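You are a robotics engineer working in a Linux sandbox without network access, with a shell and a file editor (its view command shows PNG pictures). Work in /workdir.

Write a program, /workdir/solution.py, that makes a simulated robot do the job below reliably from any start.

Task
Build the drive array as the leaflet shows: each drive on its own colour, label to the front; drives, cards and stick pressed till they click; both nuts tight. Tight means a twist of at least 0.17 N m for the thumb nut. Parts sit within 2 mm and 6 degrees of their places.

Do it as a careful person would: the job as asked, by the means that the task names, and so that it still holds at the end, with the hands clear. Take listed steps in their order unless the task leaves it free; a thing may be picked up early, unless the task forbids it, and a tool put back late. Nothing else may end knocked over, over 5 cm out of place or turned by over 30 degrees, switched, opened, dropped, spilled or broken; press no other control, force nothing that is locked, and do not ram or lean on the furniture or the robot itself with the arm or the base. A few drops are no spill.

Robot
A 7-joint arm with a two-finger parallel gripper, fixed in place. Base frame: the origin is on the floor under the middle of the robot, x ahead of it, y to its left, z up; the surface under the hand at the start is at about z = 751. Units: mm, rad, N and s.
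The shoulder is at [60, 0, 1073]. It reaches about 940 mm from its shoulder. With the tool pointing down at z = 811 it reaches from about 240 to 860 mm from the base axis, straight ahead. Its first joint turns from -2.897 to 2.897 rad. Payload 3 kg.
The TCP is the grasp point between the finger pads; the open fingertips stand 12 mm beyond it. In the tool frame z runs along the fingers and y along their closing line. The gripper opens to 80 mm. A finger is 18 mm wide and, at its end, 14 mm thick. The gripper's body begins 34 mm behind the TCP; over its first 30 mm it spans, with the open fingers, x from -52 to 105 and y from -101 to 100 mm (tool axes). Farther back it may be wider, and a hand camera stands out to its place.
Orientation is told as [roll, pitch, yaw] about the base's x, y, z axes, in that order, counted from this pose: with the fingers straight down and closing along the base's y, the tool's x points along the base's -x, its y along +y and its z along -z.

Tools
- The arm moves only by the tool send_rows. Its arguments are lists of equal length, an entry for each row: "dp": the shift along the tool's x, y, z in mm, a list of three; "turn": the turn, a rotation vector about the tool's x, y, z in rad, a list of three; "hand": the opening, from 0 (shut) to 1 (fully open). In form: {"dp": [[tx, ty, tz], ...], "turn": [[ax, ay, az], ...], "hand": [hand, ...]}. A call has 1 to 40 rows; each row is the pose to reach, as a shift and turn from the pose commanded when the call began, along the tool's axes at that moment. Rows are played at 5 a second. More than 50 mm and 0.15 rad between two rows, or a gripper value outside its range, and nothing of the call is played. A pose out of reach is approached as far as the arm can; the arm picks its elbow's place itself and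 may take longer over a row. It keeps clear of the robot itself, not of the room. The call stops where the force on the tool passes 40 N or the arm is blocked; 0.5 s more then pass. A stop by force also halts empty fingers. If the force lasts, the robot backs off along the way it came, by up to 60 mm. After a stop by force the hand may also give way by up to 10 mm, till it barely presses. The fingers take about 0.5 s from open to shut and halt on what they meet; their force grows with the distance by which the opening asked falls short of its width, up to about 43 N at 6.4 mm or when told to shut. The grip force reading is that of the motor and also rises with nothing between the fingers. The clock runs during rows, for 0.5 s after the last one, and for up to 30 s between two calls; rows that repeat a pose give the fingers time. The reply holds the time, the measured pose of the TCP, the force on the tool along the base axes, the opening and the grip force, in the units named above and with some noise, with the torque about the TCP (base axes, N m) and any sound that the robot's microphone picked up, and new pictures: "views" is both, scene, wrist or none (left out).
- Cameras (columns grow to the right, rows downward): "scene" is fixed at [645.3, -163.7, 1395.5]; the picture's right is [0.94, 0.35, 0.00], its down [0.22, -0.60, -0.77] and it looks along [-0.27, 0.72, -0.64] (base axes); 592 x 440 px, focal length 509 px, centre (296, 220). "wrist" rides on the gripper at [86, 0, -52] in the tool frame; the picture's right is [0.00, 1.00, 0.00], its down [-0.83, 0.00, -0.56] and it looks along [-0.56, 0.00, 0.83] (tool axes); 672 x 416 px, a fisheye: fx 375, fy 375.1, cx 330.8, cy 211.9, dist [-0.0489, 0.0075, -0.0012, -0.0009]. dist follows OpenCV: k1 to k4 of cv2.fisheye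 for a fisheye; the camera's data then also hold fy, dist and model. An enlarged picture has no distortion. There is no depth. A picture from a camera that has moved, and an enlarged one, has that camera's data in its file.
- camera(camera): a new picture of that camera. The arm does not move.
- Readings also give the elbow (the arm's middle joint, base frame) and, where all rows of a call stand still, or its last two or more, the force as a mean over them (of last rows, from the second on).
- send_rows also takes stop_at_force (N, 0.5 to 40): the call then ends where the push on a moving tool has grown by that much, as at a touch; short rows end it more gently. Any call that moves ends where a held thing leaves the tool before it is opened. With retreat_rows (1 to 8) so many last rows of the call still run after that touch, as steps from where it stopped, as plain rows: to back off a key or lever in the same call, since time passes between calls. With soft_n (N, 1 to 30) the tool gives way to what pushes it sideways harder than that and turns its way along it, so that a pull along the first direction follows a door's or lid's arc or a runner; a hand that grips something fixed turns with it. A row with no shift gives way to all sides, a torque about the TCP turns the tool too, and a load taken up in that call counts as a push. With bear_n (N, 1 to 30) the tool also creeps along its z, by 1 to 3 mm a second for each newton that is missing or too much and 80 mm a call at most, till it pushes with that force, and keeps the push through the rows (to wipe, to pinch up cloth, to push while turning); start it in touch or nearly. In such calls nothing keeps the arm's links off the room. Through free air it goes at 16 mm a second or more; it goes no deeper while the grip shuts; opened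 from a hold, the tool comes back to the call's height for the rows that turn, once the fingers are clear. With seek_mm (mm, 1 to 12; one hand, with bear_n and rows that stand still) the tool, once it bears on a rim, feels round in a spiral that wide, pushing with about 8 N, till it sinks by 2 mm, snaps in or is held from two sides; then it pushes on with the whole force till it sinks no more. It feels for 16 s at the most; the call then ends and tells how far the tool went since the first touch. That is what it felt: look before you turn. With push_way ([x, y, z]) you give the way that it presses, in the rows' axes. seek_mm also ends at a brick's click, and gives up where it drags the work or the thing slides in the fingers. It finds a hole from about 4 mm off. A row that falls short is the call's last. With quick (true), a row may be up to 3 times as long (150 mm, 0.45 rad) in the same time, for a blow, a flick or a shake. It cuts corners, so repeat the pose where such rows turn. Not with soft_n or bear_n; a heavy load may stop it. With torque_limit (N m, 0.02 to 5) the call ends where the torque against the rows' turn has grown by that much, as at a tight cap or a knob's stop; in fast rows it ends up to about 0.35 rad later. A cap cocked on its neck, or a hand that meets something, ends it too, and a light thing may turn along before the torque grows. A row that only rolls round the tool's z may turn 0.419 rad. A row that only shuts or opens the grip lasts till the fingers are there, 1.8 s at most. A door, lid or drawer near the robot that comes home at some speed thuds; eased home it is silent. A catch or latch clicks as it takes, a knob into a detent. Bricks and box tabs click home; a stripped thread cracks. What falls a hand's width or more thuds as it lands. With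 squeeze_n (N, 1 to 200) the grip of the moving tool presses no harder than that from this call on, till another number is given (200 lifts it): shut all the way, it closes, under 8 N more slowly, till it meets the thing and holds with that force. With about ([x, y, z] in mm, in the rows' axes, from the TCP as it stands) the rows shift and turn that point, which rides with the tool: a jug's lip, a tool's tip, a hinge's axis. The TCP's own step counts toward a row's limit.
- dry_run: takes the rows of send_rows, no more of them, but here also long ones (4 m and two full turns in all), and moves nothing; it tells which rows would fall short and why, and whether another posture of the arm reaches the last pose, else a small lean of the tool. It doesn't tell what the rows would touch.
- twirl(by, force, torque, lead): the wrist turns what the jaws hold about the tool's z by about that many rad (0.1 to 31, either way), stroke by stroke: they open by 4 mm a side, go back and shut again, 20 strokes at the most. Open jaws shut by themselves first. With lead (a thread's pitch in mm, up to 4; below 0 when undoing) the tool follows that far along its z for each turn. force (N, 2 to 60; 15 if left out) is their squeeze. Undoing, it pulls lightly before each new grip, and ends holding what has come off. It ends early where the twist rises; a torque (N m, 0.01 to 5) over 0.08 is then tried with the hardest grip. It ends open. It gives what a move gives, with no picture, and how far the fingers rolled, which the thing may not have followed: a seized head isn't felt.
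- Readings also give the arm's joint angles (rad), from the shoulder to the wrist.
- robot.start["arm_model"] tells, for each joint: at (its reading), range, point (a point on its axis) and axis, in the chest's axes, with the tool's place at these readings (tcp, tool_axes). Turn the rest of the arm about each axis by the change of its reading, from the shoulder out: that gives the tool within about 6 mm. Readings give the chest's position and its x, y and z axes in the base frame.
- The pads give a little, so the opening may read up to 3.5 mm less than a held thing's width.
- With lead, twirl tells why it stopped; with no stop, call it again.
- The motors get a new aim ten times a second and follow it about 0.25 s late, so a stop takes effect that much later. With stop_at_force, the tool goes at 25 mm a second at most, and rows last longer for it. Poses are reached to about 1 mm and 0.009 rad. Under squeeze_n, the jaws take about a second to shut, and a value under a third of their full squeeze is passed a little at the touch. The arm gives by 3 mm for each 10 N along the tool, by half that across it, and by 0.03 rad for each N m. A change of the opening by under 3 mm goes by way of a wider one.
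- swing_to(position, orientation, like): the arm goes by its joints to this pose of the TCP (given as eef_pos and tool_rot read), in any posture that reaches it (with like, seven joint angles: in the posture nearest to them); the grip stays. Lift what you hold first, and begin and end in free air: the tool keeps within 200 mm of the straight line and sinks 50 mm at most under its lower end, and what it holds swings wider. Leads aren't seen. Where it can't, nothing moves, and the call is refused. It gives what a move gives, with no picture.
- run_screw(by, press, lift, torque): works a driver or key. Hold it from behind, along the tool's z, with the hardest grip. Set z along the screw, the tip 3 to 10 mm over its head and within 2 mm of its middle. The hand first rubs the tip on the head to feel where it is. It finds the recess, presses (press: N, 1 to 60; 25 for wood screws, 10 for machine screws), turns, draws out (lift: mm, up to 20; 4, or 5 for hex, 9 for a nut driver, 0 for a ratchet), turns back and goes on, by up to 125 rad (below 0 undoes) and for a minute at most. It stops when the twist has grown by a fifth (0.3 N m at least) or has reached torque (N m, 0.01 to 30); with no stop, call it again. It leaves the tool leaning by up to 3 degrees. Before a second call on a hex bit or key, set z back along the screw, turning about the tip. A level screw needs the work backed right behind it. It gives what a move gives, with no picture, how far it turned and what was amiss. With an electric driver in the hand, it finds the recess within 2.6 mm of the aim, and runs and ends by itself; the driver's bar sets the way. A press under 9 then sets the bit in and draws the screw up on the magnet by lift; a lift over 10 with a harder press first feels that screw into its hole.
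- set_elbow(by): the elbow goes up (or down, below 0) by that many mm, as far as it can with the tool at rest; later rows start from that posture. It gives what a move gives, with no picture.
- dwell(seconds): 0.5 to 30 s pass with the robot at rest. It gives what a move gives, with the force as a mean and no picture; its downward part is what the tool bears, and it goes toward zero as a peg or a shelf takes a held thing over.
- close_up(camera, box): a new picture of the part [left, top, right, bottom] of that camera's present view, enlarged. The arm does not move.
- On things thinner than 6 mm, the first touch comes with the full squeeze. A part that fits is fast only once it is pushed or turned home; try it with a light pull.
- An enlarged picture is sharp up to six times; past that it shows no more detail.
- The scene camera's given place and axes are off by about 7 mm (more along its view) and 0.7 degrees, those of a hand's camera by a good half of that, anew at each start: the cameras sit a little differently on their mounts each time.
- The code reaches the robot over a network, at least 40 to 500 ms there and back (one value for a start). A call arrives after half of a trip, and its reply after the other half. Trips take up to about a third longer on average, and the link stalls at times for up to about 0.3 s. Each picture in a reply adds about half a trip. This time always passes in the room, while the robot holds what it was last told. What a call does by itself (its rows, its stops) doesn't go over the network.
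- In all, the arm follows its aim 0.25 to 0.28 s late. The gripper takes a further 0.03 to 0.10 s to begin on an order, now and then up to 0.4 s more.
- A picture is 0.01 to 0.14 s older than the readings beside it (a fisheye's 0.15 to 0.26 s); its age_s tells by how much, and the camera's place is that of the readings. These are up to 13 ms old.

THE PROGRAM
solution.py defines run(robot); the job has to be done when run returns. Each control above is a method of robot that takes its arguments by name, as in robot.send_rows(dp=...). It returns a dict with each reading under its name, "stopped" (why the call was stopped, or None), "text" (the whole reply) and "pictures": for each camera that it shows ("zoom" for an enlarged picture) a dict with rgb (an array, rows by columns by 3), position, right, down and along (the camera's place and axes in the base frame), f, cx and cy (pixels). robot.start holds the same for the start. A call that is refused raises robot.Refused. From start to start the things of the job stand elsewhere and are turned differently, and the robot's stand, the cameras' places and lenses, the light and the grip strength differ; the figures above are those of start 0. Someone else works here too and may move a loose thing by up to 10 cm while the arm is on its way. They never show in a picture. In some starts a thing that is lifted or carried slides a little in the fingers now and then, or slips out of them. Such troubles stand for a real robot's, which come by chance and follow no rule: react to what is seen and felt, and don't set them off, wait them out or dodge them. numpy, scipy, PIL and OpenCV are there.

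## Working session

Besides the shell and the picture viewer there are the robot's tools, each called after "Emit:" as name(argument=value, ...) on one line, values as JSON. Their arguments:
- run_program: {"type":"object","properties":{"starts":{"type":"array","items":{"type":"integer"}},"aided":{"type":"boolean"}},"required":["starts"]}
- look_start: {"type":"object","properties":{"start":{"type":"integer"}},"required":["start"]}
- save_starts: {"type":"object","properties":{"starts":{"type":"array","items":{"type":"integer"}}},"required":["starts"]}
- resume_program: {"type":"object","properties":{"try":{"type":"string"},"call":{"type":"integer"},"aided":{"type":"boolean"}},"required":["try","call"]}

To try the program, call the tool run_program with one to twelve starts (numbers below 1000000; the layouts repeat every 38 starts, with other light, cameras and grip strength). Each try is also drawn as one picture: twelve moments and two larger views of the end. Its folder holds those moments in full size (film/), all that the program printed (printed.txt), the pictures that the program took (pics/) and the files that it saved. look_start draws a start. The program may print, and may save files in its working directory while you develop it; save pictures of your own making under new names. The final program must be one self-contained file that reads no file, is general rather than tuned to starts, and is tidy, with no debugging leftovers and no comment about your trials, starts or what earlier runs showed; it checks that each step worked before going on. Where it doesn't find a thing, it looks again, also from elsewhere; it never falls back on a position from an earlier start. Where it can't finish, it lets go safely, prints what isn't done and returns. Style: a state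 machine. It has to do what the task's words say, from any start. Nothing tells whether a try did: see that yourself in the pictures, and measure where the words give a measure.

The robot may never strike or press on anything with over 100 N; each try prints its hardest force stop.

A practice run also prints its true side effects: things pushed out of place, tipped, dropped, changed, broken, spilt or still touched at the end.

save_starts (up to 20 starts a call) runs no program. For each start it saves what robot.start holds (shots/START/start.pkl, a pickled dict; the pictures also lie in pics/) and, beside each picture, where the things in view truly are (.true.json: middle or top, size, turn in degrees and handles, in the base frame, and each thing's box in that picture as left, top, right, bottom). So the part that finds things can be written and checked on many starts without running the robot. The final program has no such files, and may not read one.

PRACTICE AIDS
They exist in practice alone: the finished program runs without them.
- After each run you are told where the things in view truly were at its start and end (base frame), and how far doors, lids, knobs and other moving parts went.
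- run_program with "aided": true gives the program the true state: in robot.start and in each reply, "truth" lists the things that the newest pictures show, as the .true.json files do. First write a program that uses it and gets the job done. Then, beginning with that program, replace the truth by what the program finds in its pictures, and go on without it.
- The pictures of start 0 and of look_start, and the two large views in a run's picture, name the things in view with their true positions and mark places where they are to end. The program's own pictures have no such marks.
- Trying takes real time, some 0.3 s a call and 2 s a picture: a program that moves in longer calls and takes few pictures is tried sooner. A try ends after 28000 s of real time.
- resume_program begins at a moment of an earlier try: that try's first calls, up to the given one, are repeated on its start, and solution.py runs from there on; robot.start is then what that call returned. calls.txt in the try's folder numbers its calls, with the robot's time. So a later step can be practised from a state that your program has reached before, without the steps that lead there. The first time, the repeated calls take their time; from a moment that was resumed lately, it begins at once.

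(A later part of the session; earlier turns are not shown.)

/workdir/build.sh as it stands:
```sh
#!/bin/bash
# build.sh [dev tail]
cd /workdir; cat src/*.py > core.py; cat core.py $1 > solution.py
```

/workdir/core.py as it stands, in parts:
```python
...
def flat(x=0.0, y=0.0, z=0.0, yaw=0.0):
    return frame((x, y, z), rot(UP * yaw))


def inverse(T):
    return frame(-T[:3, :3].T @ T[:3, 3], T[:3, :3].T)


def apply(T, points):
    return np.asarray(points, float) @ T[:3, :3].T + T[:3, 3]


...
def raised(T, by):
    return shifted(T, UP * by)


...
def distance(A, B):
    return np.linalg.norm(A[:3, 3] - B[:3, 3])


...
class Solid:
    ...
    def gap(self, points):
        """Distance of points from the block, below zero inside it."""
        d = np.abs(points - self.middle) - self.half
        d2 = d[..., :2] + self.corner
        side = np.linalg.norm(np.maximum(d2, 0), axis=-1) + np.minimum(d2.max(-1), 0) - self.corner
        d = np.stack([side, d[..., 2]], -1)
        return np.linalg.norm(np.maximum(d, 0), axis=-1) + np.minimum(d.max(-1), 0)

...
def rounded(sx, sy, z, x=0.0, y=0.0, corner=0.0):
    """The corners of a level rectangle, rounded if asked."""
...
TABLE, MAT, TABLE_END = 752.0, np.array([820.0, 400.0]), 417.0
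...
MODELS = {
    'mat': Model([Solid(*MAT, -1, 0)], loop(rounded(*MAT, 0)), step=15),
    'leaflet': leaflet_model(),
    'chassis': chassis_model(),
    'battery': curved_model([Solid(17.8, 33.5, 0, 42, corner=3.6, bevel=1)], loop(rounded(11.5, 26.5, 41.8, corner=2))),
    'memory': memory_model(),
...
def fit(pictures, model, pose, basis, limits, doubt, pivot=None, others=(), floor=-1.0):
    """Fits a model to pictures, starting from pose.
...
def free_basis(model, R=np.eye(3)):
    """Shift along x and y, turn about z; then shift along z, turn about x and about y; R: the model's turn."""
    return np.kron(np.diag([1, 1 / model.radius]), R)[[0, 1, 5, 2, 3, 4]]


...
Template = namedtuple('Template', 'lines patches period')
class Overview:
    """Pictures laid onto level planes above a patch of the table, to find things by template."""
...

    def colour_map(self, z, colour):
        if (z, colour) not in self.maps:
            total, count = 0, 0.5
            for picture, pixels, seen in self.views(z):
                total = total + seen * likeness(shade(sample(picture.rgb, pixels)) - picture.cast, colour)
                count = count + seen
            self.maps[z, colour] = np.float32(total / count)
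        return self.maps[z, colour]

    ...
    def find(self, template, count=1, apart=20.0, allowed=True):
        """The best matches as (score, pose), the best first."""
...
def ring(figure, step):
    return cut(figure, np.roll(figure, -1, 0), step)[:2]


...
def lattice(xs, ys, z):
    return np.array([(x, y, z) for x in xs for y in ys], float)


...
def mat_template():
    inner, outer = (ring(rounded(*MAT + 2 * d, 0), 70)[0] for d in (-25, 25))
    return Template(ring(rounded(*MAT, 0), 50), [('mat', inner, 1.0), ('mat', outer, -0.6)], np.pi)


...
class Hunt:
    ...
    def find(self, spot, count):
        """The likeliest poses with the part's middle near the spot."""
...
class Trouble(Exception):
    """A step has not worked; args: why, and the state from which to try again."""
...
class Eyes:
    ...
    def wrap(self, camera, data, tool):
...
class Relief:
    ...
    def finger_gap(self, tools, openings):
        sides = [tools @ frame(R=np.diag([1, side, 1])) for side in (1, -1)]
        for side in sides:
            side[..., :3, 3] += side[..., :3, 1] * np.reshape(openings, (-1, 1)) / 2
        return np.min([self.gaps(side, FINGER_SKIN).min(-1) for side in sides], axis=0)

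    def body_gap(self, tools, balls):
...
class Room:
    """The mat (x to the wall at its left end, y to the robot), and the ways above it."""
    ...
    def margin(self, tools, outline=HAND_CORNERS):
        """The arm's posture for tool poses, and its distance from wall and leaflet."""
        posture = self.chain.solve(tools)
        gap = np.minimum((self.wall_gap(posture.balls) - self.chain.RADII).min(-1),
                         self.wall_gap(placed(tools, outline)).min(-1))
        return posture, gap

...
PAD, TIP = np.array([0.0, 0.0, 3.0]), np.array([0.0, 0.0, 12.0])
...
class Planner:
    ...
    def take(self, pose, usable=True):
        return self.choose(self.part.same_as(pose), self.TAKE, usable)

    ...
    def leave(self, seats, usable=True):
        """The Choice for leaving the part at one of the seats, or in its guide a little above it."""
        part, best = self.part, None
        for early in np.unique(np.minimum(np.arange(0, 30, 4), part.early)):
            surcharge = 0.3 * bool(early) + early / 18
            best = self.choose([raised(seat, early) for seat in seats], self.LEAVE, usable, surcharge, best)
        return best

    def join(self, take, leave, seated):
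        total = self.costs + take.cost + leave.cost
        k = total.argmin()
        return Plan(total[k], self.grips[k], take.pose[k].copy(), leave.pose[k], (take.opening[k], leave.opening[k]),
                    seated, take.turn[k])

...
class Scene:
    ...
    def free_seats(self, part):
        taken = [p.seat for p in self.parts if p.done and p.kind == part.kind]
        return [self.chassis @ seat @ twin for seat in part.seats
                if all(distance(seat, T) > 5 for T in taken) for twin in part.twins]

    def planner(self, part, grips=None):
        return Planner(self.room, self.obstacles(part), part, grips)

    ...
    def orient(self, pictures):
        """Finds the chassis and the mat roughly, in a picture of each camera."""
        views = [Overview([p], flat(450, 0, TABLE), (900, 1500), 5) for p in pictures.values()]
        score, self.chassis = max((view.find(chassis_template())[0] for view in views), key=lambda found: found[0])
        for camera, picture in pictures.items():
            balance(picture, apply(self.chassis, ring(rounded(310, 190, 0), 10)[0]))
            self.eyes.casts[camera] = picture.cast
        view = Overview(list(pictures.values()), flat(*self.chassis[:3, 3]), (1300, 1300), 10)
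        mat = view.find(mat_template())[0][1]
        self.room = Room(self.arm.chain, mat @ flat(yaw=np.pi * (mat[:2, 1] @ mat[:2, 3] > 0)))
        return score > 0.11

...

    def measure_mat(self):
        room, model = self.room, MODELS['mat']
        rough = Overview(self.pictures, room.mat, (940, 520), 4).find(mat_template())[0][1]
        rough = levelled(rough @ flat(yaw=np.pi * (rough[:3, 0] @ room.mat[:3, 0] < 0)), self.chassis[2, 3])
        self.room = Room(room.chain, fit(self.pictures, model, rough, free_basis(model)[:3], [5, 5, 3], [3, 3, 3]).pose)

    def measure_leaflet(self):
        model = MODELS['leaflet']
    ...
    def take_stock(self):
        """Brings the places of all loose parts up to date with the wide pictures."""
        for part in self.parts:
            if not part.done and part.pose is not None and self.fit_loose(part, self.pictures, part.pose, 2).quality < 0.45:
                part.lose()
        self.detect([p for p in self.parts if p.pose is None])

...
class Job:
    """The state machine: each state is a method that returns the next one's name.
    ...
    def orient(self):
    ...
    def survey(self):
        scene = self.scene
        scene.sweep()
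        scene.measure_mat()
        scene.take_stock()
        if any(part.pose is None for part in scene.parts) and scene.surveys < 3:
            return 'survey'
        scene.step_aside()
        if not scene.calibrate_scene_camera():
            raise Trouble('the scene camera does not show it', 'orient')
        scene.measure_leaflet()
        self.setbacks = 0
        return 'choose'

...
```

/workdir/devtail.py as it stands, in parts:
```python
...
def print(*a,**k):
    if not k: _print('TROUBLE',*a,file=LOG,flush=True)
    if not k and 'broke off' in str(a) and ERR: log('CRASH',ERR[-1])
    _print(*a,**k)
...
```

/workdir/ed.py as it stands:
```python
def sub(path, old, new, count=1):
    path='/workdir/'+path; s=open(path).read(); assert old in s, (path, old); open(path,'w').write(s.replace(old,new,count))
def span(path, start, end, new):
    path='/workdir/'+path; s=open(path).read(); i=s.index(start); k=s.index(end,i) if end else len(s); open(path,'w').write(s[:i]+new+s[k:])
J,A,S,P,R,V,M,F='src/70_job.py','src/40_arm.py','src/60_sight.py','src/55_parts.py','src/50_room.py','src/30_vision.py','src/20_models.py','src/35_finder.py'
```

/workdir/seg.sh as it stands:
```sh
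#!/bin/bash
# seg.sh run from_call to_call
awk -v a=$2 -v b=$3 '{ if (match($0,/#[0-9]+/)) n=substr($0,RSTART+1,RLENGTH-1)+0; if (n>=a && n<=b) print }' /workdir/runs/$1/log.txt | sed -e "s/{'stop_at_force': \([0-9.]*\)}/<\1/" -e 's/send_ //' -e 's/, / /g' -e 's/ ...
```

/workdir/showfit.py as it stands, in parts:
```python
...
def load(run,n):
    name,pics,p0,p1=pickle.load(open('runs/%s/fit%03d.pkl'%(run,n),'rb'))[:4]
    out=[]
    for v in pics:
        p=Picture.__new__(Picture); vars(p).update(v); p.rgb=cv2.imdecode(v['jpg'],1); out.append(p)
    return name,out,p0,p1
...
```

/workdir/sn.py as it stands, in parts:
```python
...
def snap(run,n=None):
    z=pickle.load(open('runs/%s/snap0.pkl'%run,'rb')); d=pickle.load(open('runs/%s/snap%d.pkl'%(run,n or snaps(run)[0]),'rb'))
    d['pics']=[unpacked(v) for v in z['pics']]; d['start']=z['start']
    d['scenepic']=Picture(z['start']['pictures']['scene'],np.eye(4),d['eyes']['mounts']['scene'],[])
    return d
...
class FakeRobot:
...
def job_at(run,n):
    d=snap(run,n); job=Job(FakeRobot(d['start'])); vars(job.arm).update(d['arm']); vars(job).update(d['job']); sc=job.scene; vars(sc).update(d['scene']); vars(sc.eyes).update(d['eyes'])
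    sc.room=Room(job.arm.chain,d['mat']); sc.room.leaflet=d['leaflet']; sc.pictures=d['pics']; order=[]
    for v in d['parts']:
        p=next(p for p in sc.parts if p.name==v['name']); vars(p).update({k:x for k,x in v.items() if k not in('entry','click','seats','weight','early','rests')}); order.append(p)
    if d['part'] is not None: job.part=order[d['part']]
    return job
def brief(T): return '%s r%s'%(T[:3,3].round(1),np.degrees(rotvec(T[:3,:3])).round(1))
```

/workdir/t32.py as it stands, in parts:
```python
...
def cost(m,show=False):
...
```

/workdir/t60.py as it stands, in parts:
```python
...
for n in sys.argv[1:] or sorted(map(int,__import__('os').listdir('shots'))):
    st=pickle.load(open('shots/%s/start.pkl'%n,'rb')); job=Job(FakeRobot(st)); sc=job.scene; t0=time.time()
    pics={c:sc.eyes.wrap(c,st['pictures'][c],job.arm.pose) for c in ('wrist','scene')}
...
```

View /workdir/tmp/v.png

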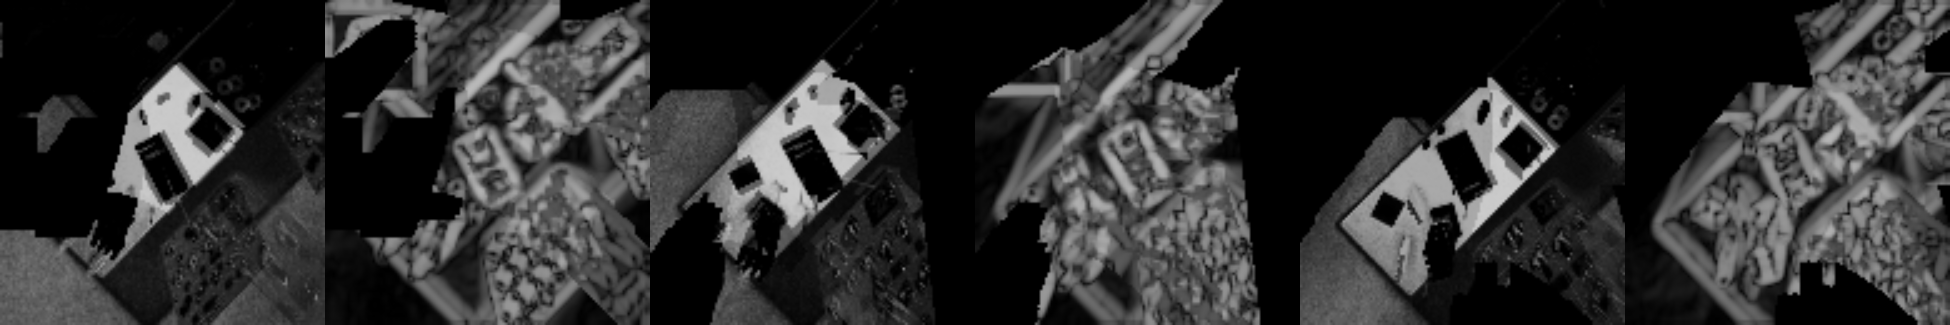

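```bash
cd /workdir && python3 - <<'E'
from ed import *
sub(F,"""    def colour_map(self, z, colour):
        if (z, colour) not in self.maps:
            total, count = 0, 0.5
""","""    def colour_map(self, z, colour):
        \"\"\"How like the colour the pictures show each place; what they do not show may well be mat.\"\"\"
        if (z, colour) not in self.maps:
            total, count = 0.25 * (colour == 'mat'), 0.5
""")
sub(F,"""    return Template(ring(rounded(*MAT, 0), 50), [('mat', inner, 1.0), ('mat', outer, -0.6)], np.pi)""",
"""    middle = lattice(range(-330, 331, 60), (-110, 0, 110), 0)
    return Template(ring(rounded(*MAT, 0), 50), [('mat', inner, 0.6), ('mat', middle, 0.5), ('mat', outer, -0.9)], np.pi)""")
sub(S,"""    def measure_mat(self):
        room, model = self.room, MODELS['mat']
        rough = Overview(self.pictures, room.mat, (940, 520), 4).find(mat_template())[0][1]
""","""    def measure_mat(self):
        \"\"\"Fits the mat in the wide pictures; tells how far that moves it.\"\"\"
        room, model = self.room, MODELS['mat']
        rough = Overview(self.pictures, room.mat, (1600, 700), 5).find(mat_template()._replace(period=0.01))[0][1]
        rough = Overview(self.pictures, rough, (940, 520), 4).find(mat_template())[0][1]
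""")
sub(S,"""[5, 5, 3], [3, 3, 3]).pose)
""","""[5, 5, 3], [3, 3, 3]).pose)
        return distance(room.mat, self.room.mat)
""")
sub(J,"""        scene.measure_mat()
        scene.take_stock()
""","""        if scene.measure_mat() > 70:
            raise Trouble('the mat is not where it seemed to be', 'survey')
        scene.take_stock()
""")
E
./build.sh; cat > t61.py <<'E'
from sn import *
import os
out=[]
for n in sorted(map(int,os.listdir('shots'))):
    st=pickle.load(open('shots/%s/start.pkl'%n,'rb')); job=Job(FakeRobot(st)); sc=job.scene
    pics={c:sc.eyes.wrap(c,st['pictures'][c],job.arm.pose) for c in ('wrist','scene')}
    sc.orient(pics)
    view=Overview(list(pics.values()), flat(*sc.chassis[:3, 3]), (1300, 1300), 10)
    r=view.find(mat_template(),2,100); out.append('%d:%.2f(%d)'%(n,r[0][0]/r[1][0],apply(inverse(sc.room.mat),sc.chassis[:3,3])[0]))
print(' '.join(out))
for run in sorted(glob.glob('runs/042_start*')):
    job=job_at(run[5:],None); sc=job.scene; print(run, round(sc.measure_mat(),1), brief(sc.room.mat))
E
time python3 t61.py
```

```text
0:1.59(-70) 1:1.34(-70) 2:1.26(-70) 3:1.65(-42) 4:1.36(-28) 5:1.56(-83) 6:1.46(-60) 7:1.64(-62) 8:1.37(-35) 9:1.33(-84) 10:1.53(-49) 11:1.32(-70) 12:1.45(-84) 13:1.49(-105) 14:1.50(-70) 15:1.17(-70) 16:1.45(-62) 17:1.61(-139) 18:1.64(-70) 19:1.44(-120) 20:1.58(-70) 21:1.40(-56) 22:1.42(-41) 23:1.43(-84) 24:1.38(-49) 25:1.44(-60) 26:1.30(-49) 27:1.36(-60) 28:1.48(-70) 29:1.20(-42) 30:1.47(-77) 31:1.37(-56) 32:1.50(-50) 33:1.31(-84) 34:1.27(-77) 35:1.28(-70) 36:1.16(-56) 37:1.48(-42) 100:1.06(-77) 120:1.36(-80) 121:1.59(-72) 122:1.33(-40) 123:1.32(-77) 124:1.37(-42) 125:1.67(-80) 126:1.28(-70) 127:1.80(-106) 128:1.31(-80) 129:1.58(-49) 130:1.36(-63) 131:1.58(-129) 132:1.57(-60) 133:1.16(-112) 134:1.43(-60) 135:1.49(-42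) 138:1.20(-63) 176:1.19(-63) 214:1.42(-56)
runs/042_start100 247.0 [348.3 503.3 752.2] r[  0.   0. 135.]
runs/042_start105 1.5 [382.3 397.5 752.3] r[  0.   0. 135.]
runs/042_start106 2.6 [384.7 396.6 752.2] r[  0.    0.  134.9]
runs/042_start110 9.6 [204.6 504.9 751.7] r[  0.    0.  135.1]
runs/042_start118 0.1 [353.  439.7 751.8] r[  0.   0. 135.]
runs/042_start86 0.1 [311.2 397.4 752. ] r[  0.    0.  134.9]
runs/042_start89 9.8 [239.8 469.2 752. ] r[  0.    0.  135.2]
runs/042_start90 10.2 [551.6 211.1 752.2] r[ 0.   0.  89.9]
runs/042_start91 10.5 [346.5 434.7 752.5] r[  0.    0.  135.2]
runs/042_start92 9.7 [276.6 503.  752. ] r[  0.    0.  134.9]
runs/042_start97 9.7 [274.7 433.  751.7] r[  0.   0. 135.]
runs/042_start99 0.0 [ 434.4 -275.   752.1] r[ 0.  0. 45.]
real	1m48.941s
user	1m37.095s
sys	0m0.643s
```

```bash
cd /workdir && grep -n "comb" runs/042_start118/log.txt | grep -v " at " | cut -c1-170 | head -24; grep -m3 "comb" runs/042_start118/log.txt; echo; W=170 ./seg.sh 042_start86 715 760 | head -20;  grep -n "controller" runs/042_start86/log.txt | cut -c1-150 | head -12
```

```text
352:TROUBLE Not done: memory card, purple battery, red controller card, dust filter, orange stick, fan, first comb, second comb, first sleeve, second sleeve, green drive,
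747:TROUBLE Not done: purple battery, red controller card, dust filter, orange stick, fan, first comb, second comb, first sleeve, second sleeve, green drive, blue drive, 
938:#1403 pic330 locate first comb (4586s)
939:    fit 197 loose comb q0.99 [212] d [0.2 0.8 0.1] r[ 0.1 -0.3 -0.1]  s0.11
940:    fit 198 loose comb q0.94 [212, 224] d [-0.2  0.1  0.5] r[0.  0.2 0.2]  s0.06
941:    fit 199 loose comb q0.95 [224] d [0.1 0.1 0.2] r[-0.  -0.  -0.1]  s0.14
947:    TRUTH #1418 pick guide comb [113. 706. 782.] 113.0 0
949:    TRUTH #1419 pick guide comb [114. 704. 782.] 89.0 0
953:    TRUTH #1422 pick guide comb [115. 702. 782.] 75.0 0
959:    HELD #1426 lift guide comb [ 2.4  7.9  1.   0.  -0. ]
960:    fit 200 held comb q0.38 [28, 109] d [ 0.1  0.1 -0.4] r[-0.  -0.  -0.2] nom q0.38 [ 0.1  0.1 -0.4] s0.31
963:    fit 201 held comb q0.88 [28, 165] d [-0.3  7.8  0.4] r[-0.1  0.1  0.1] nom q0.24 [0.  0.2 0.3] SURE SLID s0.18
965:    HELD #1435 park guide comb [ 2.6 -0.   0.   0.   0.1]
969:    TRUTH #1438 park guide comb [212. 453. 795.] 179.0 17
972:#1439 pic336 locate first comb (4726s)
973:    fit 202 loose comb q0.16 [212] d [-2.  1. -0.] r[0.  0.  2.4]  s0.25
974:    fit 203 loose comb q0.11 [212] d [-10.2   6.8   0. ] r[ 0.  -0.   2.9]  s0.28
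975:TROUBLE first comb: it is not where it was
990:#1464 pic344 locate first comb (4855s)
991:    fit 205 study comb q0.43 [240, 226, 169] d [  5.4 -17.7  67.4] r[97.3 -0.5 67.4] -> NONE s0.21
992:TROUBLE first comb: it is not where it was sought
1007:#1495 pic354 locate first comb (5015s)
1008:    fit 207 study comb q0.44 [127, 136, 55] d [ -7.6 -53.   33.7] r[-20.   50.6  40.4] -> NONE s0.37
1009:TROUBLE first comb: it is not where it was sought
   at first comb [108.  705.5 750.9] r[ -0.1   0.2 -54.6] 
   at second comb [192.9 776.6 751.5] r[-0.  -0.1 26.1] 
   at first comb [108.  705.5 750.9] r[ -0.1   0.2 -54.6] 

#724 shove (2391s)
#724 search (2391s)
 fit 92 chassis q0.93 [248 80 273 161 266 191 31] d [0.1 -0.3 0.] r[0. 0. 0.1] 83 83 84 92 s0.03
 at red controller card [526.3 270.1 758.3] r[-0.7 -2.8 -52.3] 2.73
 at dust filter [597.9 217.9 758.6] r[-0.3 0.3 -52.4] 
 at orange stick [527.9 191.3 758.] r[0.2 0.8 129.3] 
 at fan [294.2 232.3 751.8] r[0.6 -0.2 138.] 
 at first comb [89.7 650.9 751.8] r[0.1 -0.7 -22.5] 
 at second comb [19.2 613.2 751.8] r[0.9 0.2 -127.9] 
 at first sleeve [120.1 591.1 751.8] r[-1.6 -0.6 134.9] 
 at second sleeve [175.7 638.1 751.9] r[-1. -0.6 134.9] 
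 at green drive [284.5 592.4 757.5] r[0.2 -0. -41.9] 0.81
 at blue drive [244.9 546.7 758.1] r[-0.2 0.1 -41.8] 1.0
 at yellow drive [226.8 523.5 758.5] r[-0.1 -1.4 -41.5] 1.68
 at red drive [265.2 569.9 757.6] r[0.2 -0.3 -42.4] 1.0
 at top plate [115.2 467.4 751.9] r[-0.4 -0.2 145.7] 
 at first thumb nut [207.6 348.5 752.] r[-0.6 2.9 137.6] 
 at second thumb nut [408.7 531.8 751.7] r[-0.7 0.8 130.4] 
#745 choose (2475s)
#745 locate red controller card (2475s)
7:   at red controller card [525.4 270.  758.7] r[ -1.3  -0.6 -51.9] 2.0
32:   at red controller card [525.4 270.  758.7] r[ -1.3  -0.6 -51.9] 2.0
93:   at red controller card [525.4 270.  758.7] r[ -1.3  -0.6 -51.9] 2.0
271:   at red controller card [525.4 270.  758.7] r[ -1.3  -0.6 -51.9] 2.0
524:TROUBLE Not done: purple battery, red controller card, dust filter, orange stick, fan, first comb, second comb, first sleeve, second sleeve, green
526:#687 pic170 locate red controller card (2244s)
528:TROUBLE red controller card: the hand has no room for it
532:   at red controller card [526.1 269.5 758.3] r[ -1.6  -3.1 -51.7] 2.0
548:#712 pic178 locate red controller card (2334s)
551:TROUBLE red controller card: the hand has no room for it
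555:   at red controller card [526.3 270.1 758.3] r[ -0.7  -2.8 -52.3] 2.73
571:#745 pic189 locate red controller card (2475s)
```

```bash
cd /workdir && python3 - <<'E'
from ed import *
sub(S,"""        mat = view.find(mat_template())[0][1]
        self.room = Room(self.arm.chain, mat @""","""        mat = view.find(mat_template(), allowed=np.linalg.norm(view.grid, axis=-1) < 220)[0][1]
        self.room = Room(self.arm.chain, mat @""")
span(S,"        self.room = Room(room.chain, fit(","        return distance(room.mat","""        fits = [fit(self.pictures, model, rough @ flat(0, y), free_basis(model)[:3], [5, 5, 3], [3, 3, 3])
                for y in (-10, 0, 10)]
        self.room = Room(room.chain, max(fits, key=lambda f: f.quality).pose)
""")
E
./build.sh; cat t53.py t54.py; cat > t61.py <<'E'
from sn import *
for run in sorted(glob.glob('runs/042_start*')):
    job=job_at(run[5:],None); sc=job.scene; print(run[14:], round(sc.measure_mat(),1),end='; ')
E
python3 t61.py; python3 t53.py 042_start86:687 042_start86:712; grep -n "def upright" -A3 src/*.py
```

```text
from sn import *
import sys,time
for a in sys.argv[1:]:
    run,n=a.split(':'); job=job_at(run,int(n)); sc=job.scene; part=job.part
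    if part.pose is None: part.pose=part.last
    pose=part.pose=part.bedded(part.pose,sc.room.table)
    low=apply(part.pose,part.model.corners)[:,2].min()-sc.room.table
    pl=sc.planner(part); t0=time.time(); take=pl.take(pose); t1=time.time()
    r=pl.to_rest(take); lv=pl.leave(sc.free_seats(part),np.isfinite(take.cost))
    print(a,part.kind,'low %.1f'%low,'grips',len(pl.grips),'take',np.isfinite(take.cost).sum(),'min %.1f'%(take.cost+pl.costs).min(),'to_rest %.1f'%r.cost,r.end[2,:3].round(1),'seat %.1f'%pl.join(take,lv,True).cost,'%.1fs %.0fs'%(t1-t0,time.time()-t1))
from sn import *
import sys,time
for a in sys.argv[1:]:
    run,n=a.split(':'); job=job_at(run,int(n)); sc=job.scene; part=job.part
    if part.pose is None: part.pose=part.last
    low=apply(part.pose,part.model.corners)[:,2].min()-sc.room.table
    pose=raised(part.pose,max(0,-low)); pl=sc.planner(part); tot=np.zeros(5,int); mx=[]
    for T in part.same_as(pose):
        k=np.flatnonzero(pl.feasible(T))
        if not len(k): continue
        tools=T@pl.holds[k]; cost,balls=pl.reach_costs(tools,pl.room.table+pl.room.ABOVE_ALL-T[2,3]); bg=pl.relief.body_gap(tools,balls); fg=pl.relief.finger_gap(tools,np.minimum(pl.widths[k]+5.5,80))
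        ok=np.isfinite(cost); tot+=[len(k),ok.sum(),(ok&(bg>2.5)).sum(),(ok&(fg>.9)).sum(),(ok&(bg>2.5)&(fg>.9)).sum()]
        mx+=list((placed(tools,FINGER_SKIN+[0,10,0])[...,2].min(1)-sc.room.table)[ok])
    print(a,part.kind,pose[2,:3].round(3),'feas/reach/body/finger/all',tot,np.percentile(mx,[0,50,100]).round(1) if mx else '')
100 247.0; 105 1.5; 106 9.8; 110 0.2; 118 0.1; 86 9.6; 89 0.4; 90 1.9; 91 0.1; 92 0.0; 97 0.2; 99 0.0; 042_start86:687 card low 6.1 grips 902 take 575 min 0.8 to_rest inf [ 0. -0.  1.] seat inf 0.3s 0s
042_start86:712 card low 6.2 grips 902 take 591 min 0.9 to_rest inf [ 0.1 -0.   1. ] seat inf 0.2s 0s
src/10_head.py:73:def upright(T):
src/10_head.py-74-    return T[2, 2] > 0.85
src/10_head.py-75-
src/10_head.py-76-
```

```bash
cd /workdir && cat > t62.py <<'E'
from sn import *
job=job_at('042_start86',687); sc=job.scene; part=job.part; pl=sc.planner(part); take=pl.take(part.pose)
for p in sc.parts[:4]: print(p.name,p.done,None if p.pose is None else brief(inverse(sc.chassis)@p.pose), p.holder and brief(inverse(sc.chassis)@p.holder[1]))
lv=pl.leave(sc.free_seats(part)); print(np.isfinite(lv.cost).sum(),np.isfinite(take.cost).sum(),pl.join(take,lv,True).cost)
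for k in np.flatnonzero(np.isfinite(lv.cost))[::25]: print(apply(pl.holds[k],PAD).round(),pl.holds[k][:3,:3][:,1:].T.round(2).ravel(),lv.cost[k].round(1),take.cost[k])
T=part.pose
for k in np.flatnonzero(np.isfinite(lv.cost))[::25]:
    tools=(T@pl.holds[k])[None]; post,gap=sc.room.margin(tools); print(post.joints.round(2),post.slack.round(2),gap.round(),pl.relief.body_gap(tools,post.balls),pl.relief.finger_gap(tools,7.1))
E
python3 t62.py; head -30 runs/042_start86/log.txt | cut -c1-150 | tail -10;  grep -n "card" runs/029_start10/log.txt | head -3; grep -A6 "locate red con" runs/029_start10/log.txt | cut -c1-150 | head -9
```

```text
memory card True [-108.   24.   14.] r[  0.  -0. 180.] [243.6  18.1   5.6] r[ 0.   0.2 -8.2]
purple battery True [ 264.4 -179.1    8.1] r[-35.   85.1  35.2] None
red controller card False [201.2  -2.    6.2] r[-0.9 -0.9 -7. ] [201.2  -2.    6.2] r[ 0.   0.2 -7. ]
dust filter False [289.4  12.3   5.8] r[-0.3  0.3 -7.5] [289.4  12.3   5.8] r[ 0.   0.2 -7.5]
2 575 inf
[  0. -42.  63.] [ 1.    0.    0.    0.    0.36 -0.93] 1.7 inf
[[ 0.6   0.46  2.09  0.42  0.22 -3.65]] [-0.1] [191.] [51.75] [63.75]
   at second thumb nut [408.7 531.8 751.7] r[ -0.7   0.8 130.4] 
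#75 pic28 choose  (356s)
#75 pic28 locate memory card (362s)
    fit 0 loose memory q0.99 [86] d [1.9 0.9 0.1] r[-0.4 -3.8  0.4]  s0.17
    fit 1 loose memory q0.99 [86, 1] d [ 0.1 -0.1 -0. ] r[-0.2 -0.1 -0.1]  s0.18
    fit 2 loose memory q0.05 [1] d [-0.5 -0.1  0. ] r[0. 0. 0.]  s1.64
TROUBLE memory card: it is not where it was
#82 pic30 search  (377s)
    fit 3  chassis q0.95 [276, 135, 293, 87, 268, 75, 24] d [ 0.9 -0.1  0. ] r[0.  0.  0.2] 94 94 94 95 s0.03
   at memory card [571.4 253.3 758.2] r[ -0.7   0.  -52.7] 
7:   at memory card [572.5 252.2 758.5] r[ -0.    0.9 -52.3] 
8:   at red controller card [527.1 270.9 757.1] r[ -0.1  -1.8 -52.5] 2.69
24:#59 pic21 locate memory card (251s)
#130 pic35 locate red controller card (388s)
    fit 14 loose card q0.97 [74] d [-0.5  0.5  0.1] r[-0.4 -0.   0.4]  s0.29
    fit 15 loose card q0.92 [74, 45] d [-0.1 -0.  -0.3] r[-0.   0.3 -0. ]  s0.27
    fit 16 loose card q0.86 [45] d [-0.3 -0.8  0. ] r[ 0.   0.3 -0. ]  s1.42
    plan 3.8 w2 lean0 pad [ 0.  41.8 63. ] [15.6  9.6] True z18 turn0 3.69
#137 pic37 pick  (405s)
    #138 send_ 3  t319 F [0.29, -0.12, 0.07] Q [0.03, -0.04, -0.01] o 15.7  
```

```bash
cd /workdir && cat > t62.py <<'E'
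from sn import *
job=job_at('042_start86',687); sc=job.scene; part=job.part; pl=sc.planner(part); take=pl.take(part.pose)
T=raised(sc.free_seats(part)[0],4)
for k,h in enumerate(pl.holds):
    pad=apply(h,PAD)
    if abs(pad[1])>41 and pad[2]>59 and abs(h[1,2])<0.4:
        tools=(T@h)[None]; post,gap=sc.room.margin(tools); print(pad.round(),h[0,1].round(),np.degrees(np.arcsin(h[1,2])).round(),post.joints.round(2),post.slack.round(2),gap.round(),pl.relief.body_gap(tools,post.balls),pl.relief.finger_gap(tools,5.1),'take %.1f'%take.cost[k])
E
python3 t62.py | grep "63.\]"
```

```text
[  0. -42.  63.] 1.0 0.0 [[ 1.06  0.29  2.4  -0.01  0.45 -2.86]] [0.33] [152.] [0.] [28.5] take 0.1
[  0. -42.  60.] 1.0 7.0 [[ 1.05  0.28  2.48 -0.13  0.27 -2.75]] [0.15] [163.] [0.] [30.75] take 0.5
[  0. -42.  63.] 1.0 7.0 [[ 1.05  0.27  2.48 -0.13  0.28 -2.76]] [0.16] [165.] [0.] [30.75] take 0.4
[  0. -42.  63.] 1.0 -7.0 [[ 1.05  0.32  2.32  0.05  0.63 -2.92]] [0.51] [141.] [0.] [24.] take 0.1
[  0. -42.  63.] 1.0 14.0 [[ 1.    0.28  2.52 -0.48  0.12 -2.46]] [-0.] [177.] [4.5] [30.25] take inf
[  0. -42.  63.] 1.0 -14.0 [[ 1.04  0.36  2.22  0.08  0.8  -2.95]] [0.6] [132.] [0.] [19.5] take 0.1
[  0. -42.  63.] 1.0 21.0 [[ 0.91  0.36  2.29 -0.79  0.13 -2.23]] [0.01] [191.] [9.5] [29.25] take inf
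[  0. -42.  63.] 1.0 -21.0 [[ 1.03  0.42  2.12  0.1   0.97 -2.97]] [0.58] [123.] [0.] [16.] take 0.1
[ 0. 42. 63.] 1.0 0.0 [[ 1.02  0.46  2.11 -0.    0.58 -2.9 ]] [0.46] [80.] [0.] [28.5] take 0.1
[ 0. 42. 63.] 1.0 7.0 [[ 1.02  0.43  2.2  -0.08  0.4  -2.84]] [0.28] [92.] [0.] [24.] take 0.2
[ 0. 42. 63.] 1.0 -7.0 [[ 1.02  0.5   2.01  0.04  0.76 -2.94]] [0.61] [69.] [0.] [30.75] take 0.1
[ 0. 42. 63.] 1.0 14.0 [[ 1.    0.42  2.27 -0.25  0.22 -2.69]] [0.1] [105.] [0.] [19.5] take 0.6
[ 0. 42. 63.] 1.0 -14.0 [[ 1.01  0.55  1.9   0.06  0.93 -2.96]] [0.59] [59.] [0.] [29.75] take 0.1
[ 0. 42. 63.] 1.0 21.0 [[ 0.94  0.44  2.28 -0.72  0.09 -2.28]] [-0.03] [118.] [0.] [16.] take inf
[ 0. 42. 63.] 1.0 -21.0 [[ 1.    0.61  1.78  0.08  1.11 -2.98]] [0.57] [51.] [0.] [29.25] take 0.1
[  0. -42.  63.] -1.0 0.0 [[ 1.06  0.29  2.4  -0.01  0.45  0.28]] [0.33] [199.] [0.] [28.5] take 0.1
[  0. -42.  63.] -1.0 7.0 [[ 1.05  0.27  2.48 -0.13  0.28  0.39]] [0.16] [207.] [0.] [30.75] take 0.4
[  0. -42.  63.] -1.0 -7.0 [[1.05 0.32 2.32 0.05 0.63 0.22]] [0.51] [191.] [0.] [24.] take 0.1
[  0. -42.  63.] -1.0 14.0 [[ 1.    0.28  2.52 -0.48  0.12  0.69]] [-0.] [207.] [4.5] [30.25] take inf
[  0. -42.  63.] -1.0 -14.0 [[1.04 0.36 2.22 0.08 0.8  0.19]] [0.68] [183.] [0.] [19.5] take 0.1
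[  0. -42.  63.] -1.0 21.0 [[ 0.91  0.36  2.29 -0.79  0.13  0.91]] [0.01] [207.] [9.5] [29.25] take inf
[  0. -42.  63.] -1.0 -21.0 [[1.03 0.42 2.12 0.1  0.97 0.17]] [0.85] [176.] [0.] [16.] take 0.1
[ 0. 42. 63.] -1.0 0.0 [[ 1.02  0.46  2.11 -0.    0.58  0.24]] [0.46] [127.] [0.] [28.5] take 0.1
[ 0. 42. 63.] -1.0 7.0 [[ 1.02  0.43  2.2  -0.08  0.4   0.31]] [0.28] [134.] [0.] [24.] take 0.2
[ 0. 42. 63.] -1.0 -7.0 [[1.02 0.5  2.01 0.04 0.76 0.2 ]] [0.64] [119.] [0.] [30.75] take 0.1
[ 0. 42. 63.] -1.0 14.0 [[ 1.    0.42  2.27 -0.25  0.22  0.46]] [0.1] [134.] [0.] [19.5] take 0.6
[ 0. 42. 63.] -1.0 -14.0 [[1.01 0.55 1.9  0.06 0.93 0.18]] [0.81] [111.] [0.] [29.75] take 0.1
[ 0. 42. 63.] -1.0 21.0 [[ 0.94  0.44  2.28 -0.72  0.09  0.86]] [-0.03] [134.] [0.] [16.] take inf
[ 0. 42. 63.] -1.0 -21.0 [[1.   0.61 1.78 0.08 1.11 0.16]] [0.99] [104.] [0.] [29.25] take 0.1
```

```bash
cd /workdir && cat t12.py; python3 - <<'E'
import json,glob,numpy as np
def T(n):
    o={}
    for f in glob.glob('shots/%d/pics/*.true.json'%n):
        t=json.load(open(f)); t=t['things'] if isinstance(t,dict) else t
        for x in t: o.setdefault(x['name'],[]).append(x)
    return o
for a,b in ((10,124),(24,100),(24,138),(24,176),(6,120),(7,121),(8,122),(9,123)):
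    A,B=T(a),T(b); c=lambda o,k:np.array(o[k][0].get('centre') or o[k][0].get('middle'),float)
    print(a,b,[ (k[:8],((c(B,k)-c(B,'array chassis'))-(c(A,k)-c(A,'array chassis')))[:2].round().tolist(),round(B[k][0]['yaw']-A[k][0]['yaw'])) for k in ('array chassis','red array drive','red controller card','black fan','top plate') if k in A and k in B])
E
```

```text
from t10 import *
import sys
ROOMS=pickle.load(open('tmp/rooms.pkl','rb')); mats={s:v[0] for s,v in ROOMS.items()}
KEY={'battery':'battery','memory':'memory','card':'controller','filter':'filter','stick':'stick','fan':'fan','comb':'comb','sleeve':'sleeve','plate':'plate','nut':'nut'}
def layout(s):
    T=truth_all(s); parts=leaflet_parts(); used=[]
    for p in parts:
        key=KEY.get(p.kind) or p.colours[1]+' array'
        c=[t for t in T if key in t['name'] and not any(t is u for u in used)]
        if not c: continue
        t=c[0]; used.append(t)
        p.pose=flat(*t['centre'][:2],752+p.lifted,np.radians(t['yaw']))@{'comb':flat(2.3,0,0,np.pi),'card':flat(4)}.get(p.kind,np.eye(4))
    t=[t for t in T if 'chassis' in t['name']][0]
    return flat(*t['centre'][:2],752,np.radians(t['yaw'])),[p for p in parts if p.pose is not None]
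def obstacles(C,parts,p): return [(MODELS['chassis'],C)]+[(q.model,q.pose) for q in parts if q is not p]+[q.holder for q in parts if q.holder]
def seats_of(C,parts,p): return np.array([C@x@t for x in p.seats if not any(q.done and q.kind==p.kind and distance(q.pose,C@x)<1 for q in parts) for t in p.twins])
def setup(s):
    C,parts=layout(s); room=Room(Chain(pickle.load(open(f'shots/{s}/start.pkl','rb'))),mats[s]); room.leaflet=ROOMS[s][1]
    for p in parts:
        if p.lifted: p.holder=p.holder_at(p.pose)
        if p.kind=='sleeve' and apply(inverse(room.mat),p.pose[:3,3])[0]>412:
            y=apply(inverse(room.mat),p.pose[:3,3])[1]; p.pose=room.mat@frame((417,y,0),rot([0,.165,0]))
    return C,parts,room
def tell(p,r,pose=None):
    h=r.grip.hold; e=r.end[2,3]-752-p.seats[0][2,3] if r.seated else 0; a=np.degrees(angle_between(pose,r.start)) if pose is not None and p.turns==1 else 0
    return '%s %.1f w%d l%d o%d z%d'%(p.kind[:4],r.cost,r.grip.width,round(np.degrees(lean_of(h))),np.linalg.norm(apply(h,PAD)[:2]),p.model.height-apply(h,PAD)[2])+(' E%d'%round(e) if e>1 else '')+(' T%d'%round(a) if a>1 else '')
def do(C,parts,room,p):
    pl=Planner(room,obstacles(C,parts,p),p); seats=seats_of(C,parts,p)
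    r=pl.plan(p.pose,seats); txt=''; cost=r.cost; pose=p.pose
    if np.isfinite(r.cost) and not r.seated:
        txt='VIA '+tell(p,r,pose)+' > '; pose=r.end; r=pl.plan(r.end,seats)
    if not np.isfinite(r.cost):
        txt=p.kind.upper()+(' NONE-pick' if np.isinf(pl.take(p.pose).cost.min()) else '')+(' NONE-place' if np.isinf(pl.leave(seats).cost.min()) else '')+' r=%d'%np.linalg.norm(p.pose[:2,3]-[60,0]); p.pose=seats[0]
    else: txt+=tell(p,r,pose); p.pose=min(seats,key=lambda T:distance(T,r.end)+angle_between(T,r.end))
    p.done=True
    return cost,txt
if __name__=='__main__':
  for s in map(int,sys.argv[1:]):
    C,parts,room=setup(s); out=[]; t0=time.time()
    for step in sorted({p.step for p in parts}):
        L=[p for p in parts if p.step==step]; keep=[p.pose for p in L]; res=[]
        for order in itertools.permutations(L):
            for p,T in zip(L,keep): p.pose,p.done=T,False
            r=[do(C,parts,room,p) for p in order]; res.append((sum(min(c,99) for c,_ in r),r,[p.pose for p in L]))
            if res[-1][0]<(1 if step==2 else 12): break
        _,r,poses=min(res,key=lambda v:v[0])
        for p,T in zip(L,poses): p.pose=T
        out+=[t for c,t in r if c>3.6 or len(sys.argv)<4]
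    print(s,'%.0fs'%(time.time()-t0),' | '.join(out),flush=True)
10 124 [('array ch', [0.0, 0.0], 0), ('red arra', [0.0, 0.0], 0), ('red cont', [0.0, 0.0], 0), ('black fa', [0.0, 0.0], 0), ('top plat', [0.0, 0.0], 0)]
24 100 [('array ch', [0.0, 0.0], 0), ('red arra', [0.0, 0.0], 0), ('red cont', [0.0, 0.0], 0), ('black fa', [0.0, 0.0], 0), ('top plat', [0.0, 0.0], 0)]
24 138 [('array ch', [0.0, 0.0], 0), ('red arra', [0.0, 0.0], 0), ('red cont', [0.0, 0.0], 0), ('black fa', [0.0, 0.0], 0), ('top plat', [0.0, 0.0], 0)]
24 176 [('array ch', [0.0, 0.0], 0), ('red arra', [0.0, 0.0], 0), ('red cont', [0.0, 0.0], 0), ('black fa', [0.0, 0.0], 0), ('top plat', [0.0, 0.0], 0)]
6 120 [('array ch', [0.0, 0.0], 0), ('red arra', [0.0, 0.0], 0), ('red cont', [0.0, 0.0], 0), ('black fa', [0.0, 0.0], 0), ('top plat', [0.0, 0.0], 0)]
7 121 [('array ch', [0.0, 0.0], 0), ('red arra', [0.0, 0.0], 0), ('red cont', [0.0, 0.0], 0), ('black fa', [0.0, 0.0], 0), ('top plat', [0.0, 0.0], 0)]
8 122 [('array ch', [0.0, 0.0], 0), ('red arra', [0.0, 0.0], 0), ('red cont', [0.0, 0.0], 0), ('black fa', [0.0, 0.0], 0), ('top plat', [0.0, 0.0], 0)]
9 123 [('array ch', [0.0, 0.0], 0), ('red arra', [0.0, 0.0], 0), ('red cont', [0.0, 0.0], 0), ('black fa', [0.0, 0.0], 0), ('top plat', [0.0, 0.0], 0)]
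```

```bash
cd /workdir && for x in "92 card" "89 green" "110 filter" "100 battery" "99 nut" "105 nut" "91 plate" "90 stick" "100 stick" "92 green"; do set -- $x; echo -n "$1 $2: "; grep -B14 "$2.*no room" runs/042_start$1/log.txt | grep -o "^#[0-9]* pic[0-9]* locate" | cut -d' ' -f1 | tr '\n' ' '; grep -A1 "$2.*no room" runs/042_start$1/log.txt | grep -o "^#[0-9]* pic[0-9]* shove" | cut -d' ' -f1 | tr '\n' ' '; echo; done
```

```text
92 card: #173 #208 #241 #277 #311 #344 #378 #185 #220 #253 #289 #323 #356 
89 green: #782 #962 #1070 #1113 #1146 #1188 #794 #974 #1091 #1125 #1167 #1209 
110 filter: #617 
100 battery: #295 #328 #392 #307 #340 #404 
99 nut: #1489 #1522 #1556 #1590 #1624 #1657 #1690 #1501 #1534 #1568 #1602 #1636 #1669 
105 nut: #1512 #1545 #1578 #1611 #1644 #1678 #1712 #1557 #1623 #1656 #1690 
91 plate: #870 #934 #964 #998 #1031 #882 #976 #1010 #1043 
90 stick: #417 #511 #429 #523 
100 stick: #588 #600 
92 green: #1303 #1379 #1415 #1448 #1512 #1555 #1619 #1315 #1391 #1427 #1460 #1533 #1567 
```

```bash
cd /workdir && python3 t52.py 042_start92:186 042_start89:795 042_start89:975 042_start110:625 042_start100:308 042_start99:1502 042_start105:1558 042_start91:883 042_start90:430 >/dev/null; sed -n '/^MODELS/,$p' src/20_models.py | head -60
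```

```text
MODELS = {
    'mat': Model([Solid(*MAT, -1, 0)], loop(rounded(*MAT, 0)), step=15),
    'leaflet': leaflet_model(),
    'chassis': chassis_model(),
    'battery': curved_model([Solid(17.8, 33.5, 0, 42, corner=3.6, bevel=1)], loop(rounded(11.5, 26.5, 41.8, corner=2))),
    'memory': memory_model(),
    'card': card_model(),
    'filter': block_model(6, 59.7, 0, 60),
    'stick': curved_model([Solid(18, 8, 12, 48.2, corner=2.8, bevel=2.5), Solid(12, 4.5, 0, 12.5)]),
    'fan': block_model(24.8, 59.7, 0, 60),
    'comb': comb_model(),
    'sleeve': curved_model([disc(15, 0, 57)], loop(circle(14.4, 57)) + loop(circle(7, 57))),
    'drive': drive_model(),
    'plate': plate_model(),
    'nut': curved_model([disc(24, 10, 20), disc(13, 0, 10)], loop(circle(6.5, 20))),
}
```

View /workdir/tmp/v.png

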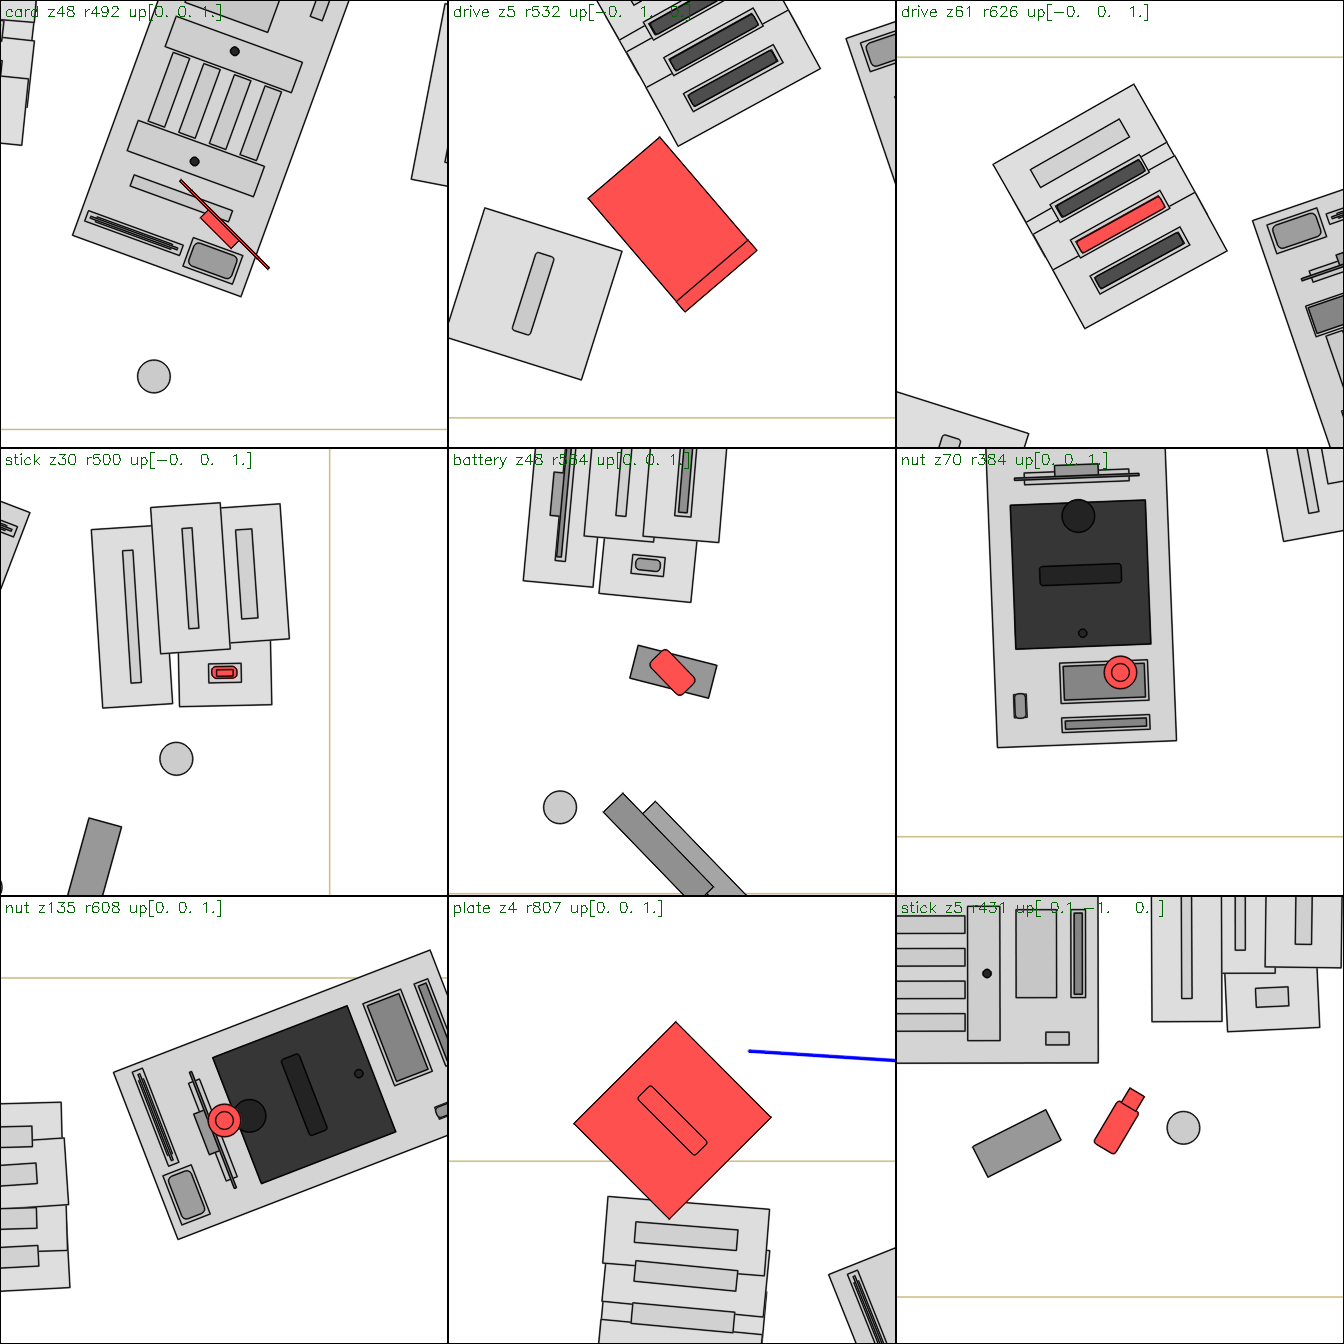

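```bash
cd /workdir && python3 t52.py 042_start92:185 042_start89:974 042_start100:307 042_start99:1501 042_start105:1557 042_start92:1391 >/dev/null; W=200 ./seg.sh 042_start92 130 186 | grep -v "^ at " | tail -22;  W=200 ./seg.sh 042_start89 740 765 | grep -v "^ at " | tail -12; W=200 ./seg.sh 042_start89 925 940 | grep -v "^ at " | tail -12
```

```text
#137 pick (520s)
 #138 3 F [0.06 0.05 -0.14] o 15.7 
 #139 8 F [0.03 -0.34 0.05] o 15.7 
 #144 3 F [0.1 -0.57 0.23] o 1.1 
#144 lift (525s)
 HELD #145 lift red controller card [-3.9 0.7 0.1 0. 0.1]
 fit 17 held card q0.92 [39 71] d [-0.3 0.3 -0.2] r[0.1 0.2 -0.] nom q0.88 [-0.3 0.1 -0.2] SURE s0.27
#148 carry (532s)
 TRUTH #150 carry red controller card [288. 441. 791.] 35.0 84
 #150 swing 0 F [-0.6 0.4 0.8] o 0.1 heard: thud | stopped: the held thing left the tool; the commanded pose is now the measured one
TROUBLE red controller card: it has left the fingers
#150 lost (542s)
#151 search (542s)
 fit 18 chassis q0.90 [262 267 234 242 265 190] d [0. -0.6 0.] r[0. 0. 0.2] 83 83 83 90 s0.02
#173 choose (607s)
#173 locate red controller card (607s)
 fit 19 study card q0.94 [88 74 80] d [-29.1 30.1 50.5] r[87. -24.4 66.5] -> mid [290.1 441.2 793.9] z[0.83 0.54 0.11] s0.06
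 fit 20 loose card q1.00 [81] d [0.2 -0.1 -0.1] r[-0. -0.1 0.1] s0.07
TROUBLE red controller card: the hand has no room for it
#185 shove (782s)
#185 search (811s)
 fit 21 chassis q0.92 [274 226 254 82 251 6 5] d [0.1 -0. 0.] r[0. 0. -0.1] 82 82 82 91 s0.02
 #749 8 F [0.15 -0.07 -0.07] o 23.2 
 #754 3 F [0.02 0.13 0.09] o 9.6 
#754 lift (2341s)
 HELD #755 lift green array drive [0.7 0.4 0.2 0. -0.3]
 fit 105 held drive q0.87 [64 83] d [-0.7 0. 0.2] r[0.2 0.3 -0.1] nom q0.87 [-0.6 0. 0.1] SURE s0.14
#758 carry (2348s)
 TRUTH #759 carry green array drive [95. 571. 759.] -5.0 90
 #759 11 <8 F [1.0 1.0 0.5] o 0.2 stopped in row 5: the held thing left the tool; the commanded pose is now the measured one
TROUBLE green drive: it has left the fingers
#759 lost (2352s)
#760 search (2352s)
 fit 106 chassis q0.86 [173 110 134 148 114 145] d [0.1 0.2 0.] r[0. 0. 0.2] 69 71 71 85 s0.05
 #933 3 F [-0.16 0.19 0.08] o 9.1 
#933 lift (3102s)
 HELD #934 lift green array drive [0.7 -0.2 -8. 0. 0.5]
 fit 126 held drive q0.87 [72 58] d [0.4 -0.3 -6.9] r[-0. 0.1 0.1] nom q0.64 [-0.5 -0.2 0.3] SURE s0.20
#937 carry (3110s)
 TRUTH #939 carry green array drive [215. 512. 790.] 85.0 87
 #939 swing 0 F [1.7 -0.8 0.6] o 0.0 heard: thud | stopped: the held thing left the tool; the commanded pose is now the measured one
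TROUBLE green drive: it has left the fingers
#939 lost (3119s)
 TRUTH #940 lost green array drive [215. 513. 790.] 73.0 87
#940 search (3120s)
 fit 127 chassis q0.92 [174 128 125 159 94] d [-0.2 0. 0.] r[-0. -0. -0.] 74 74 73 91 s0.05
```

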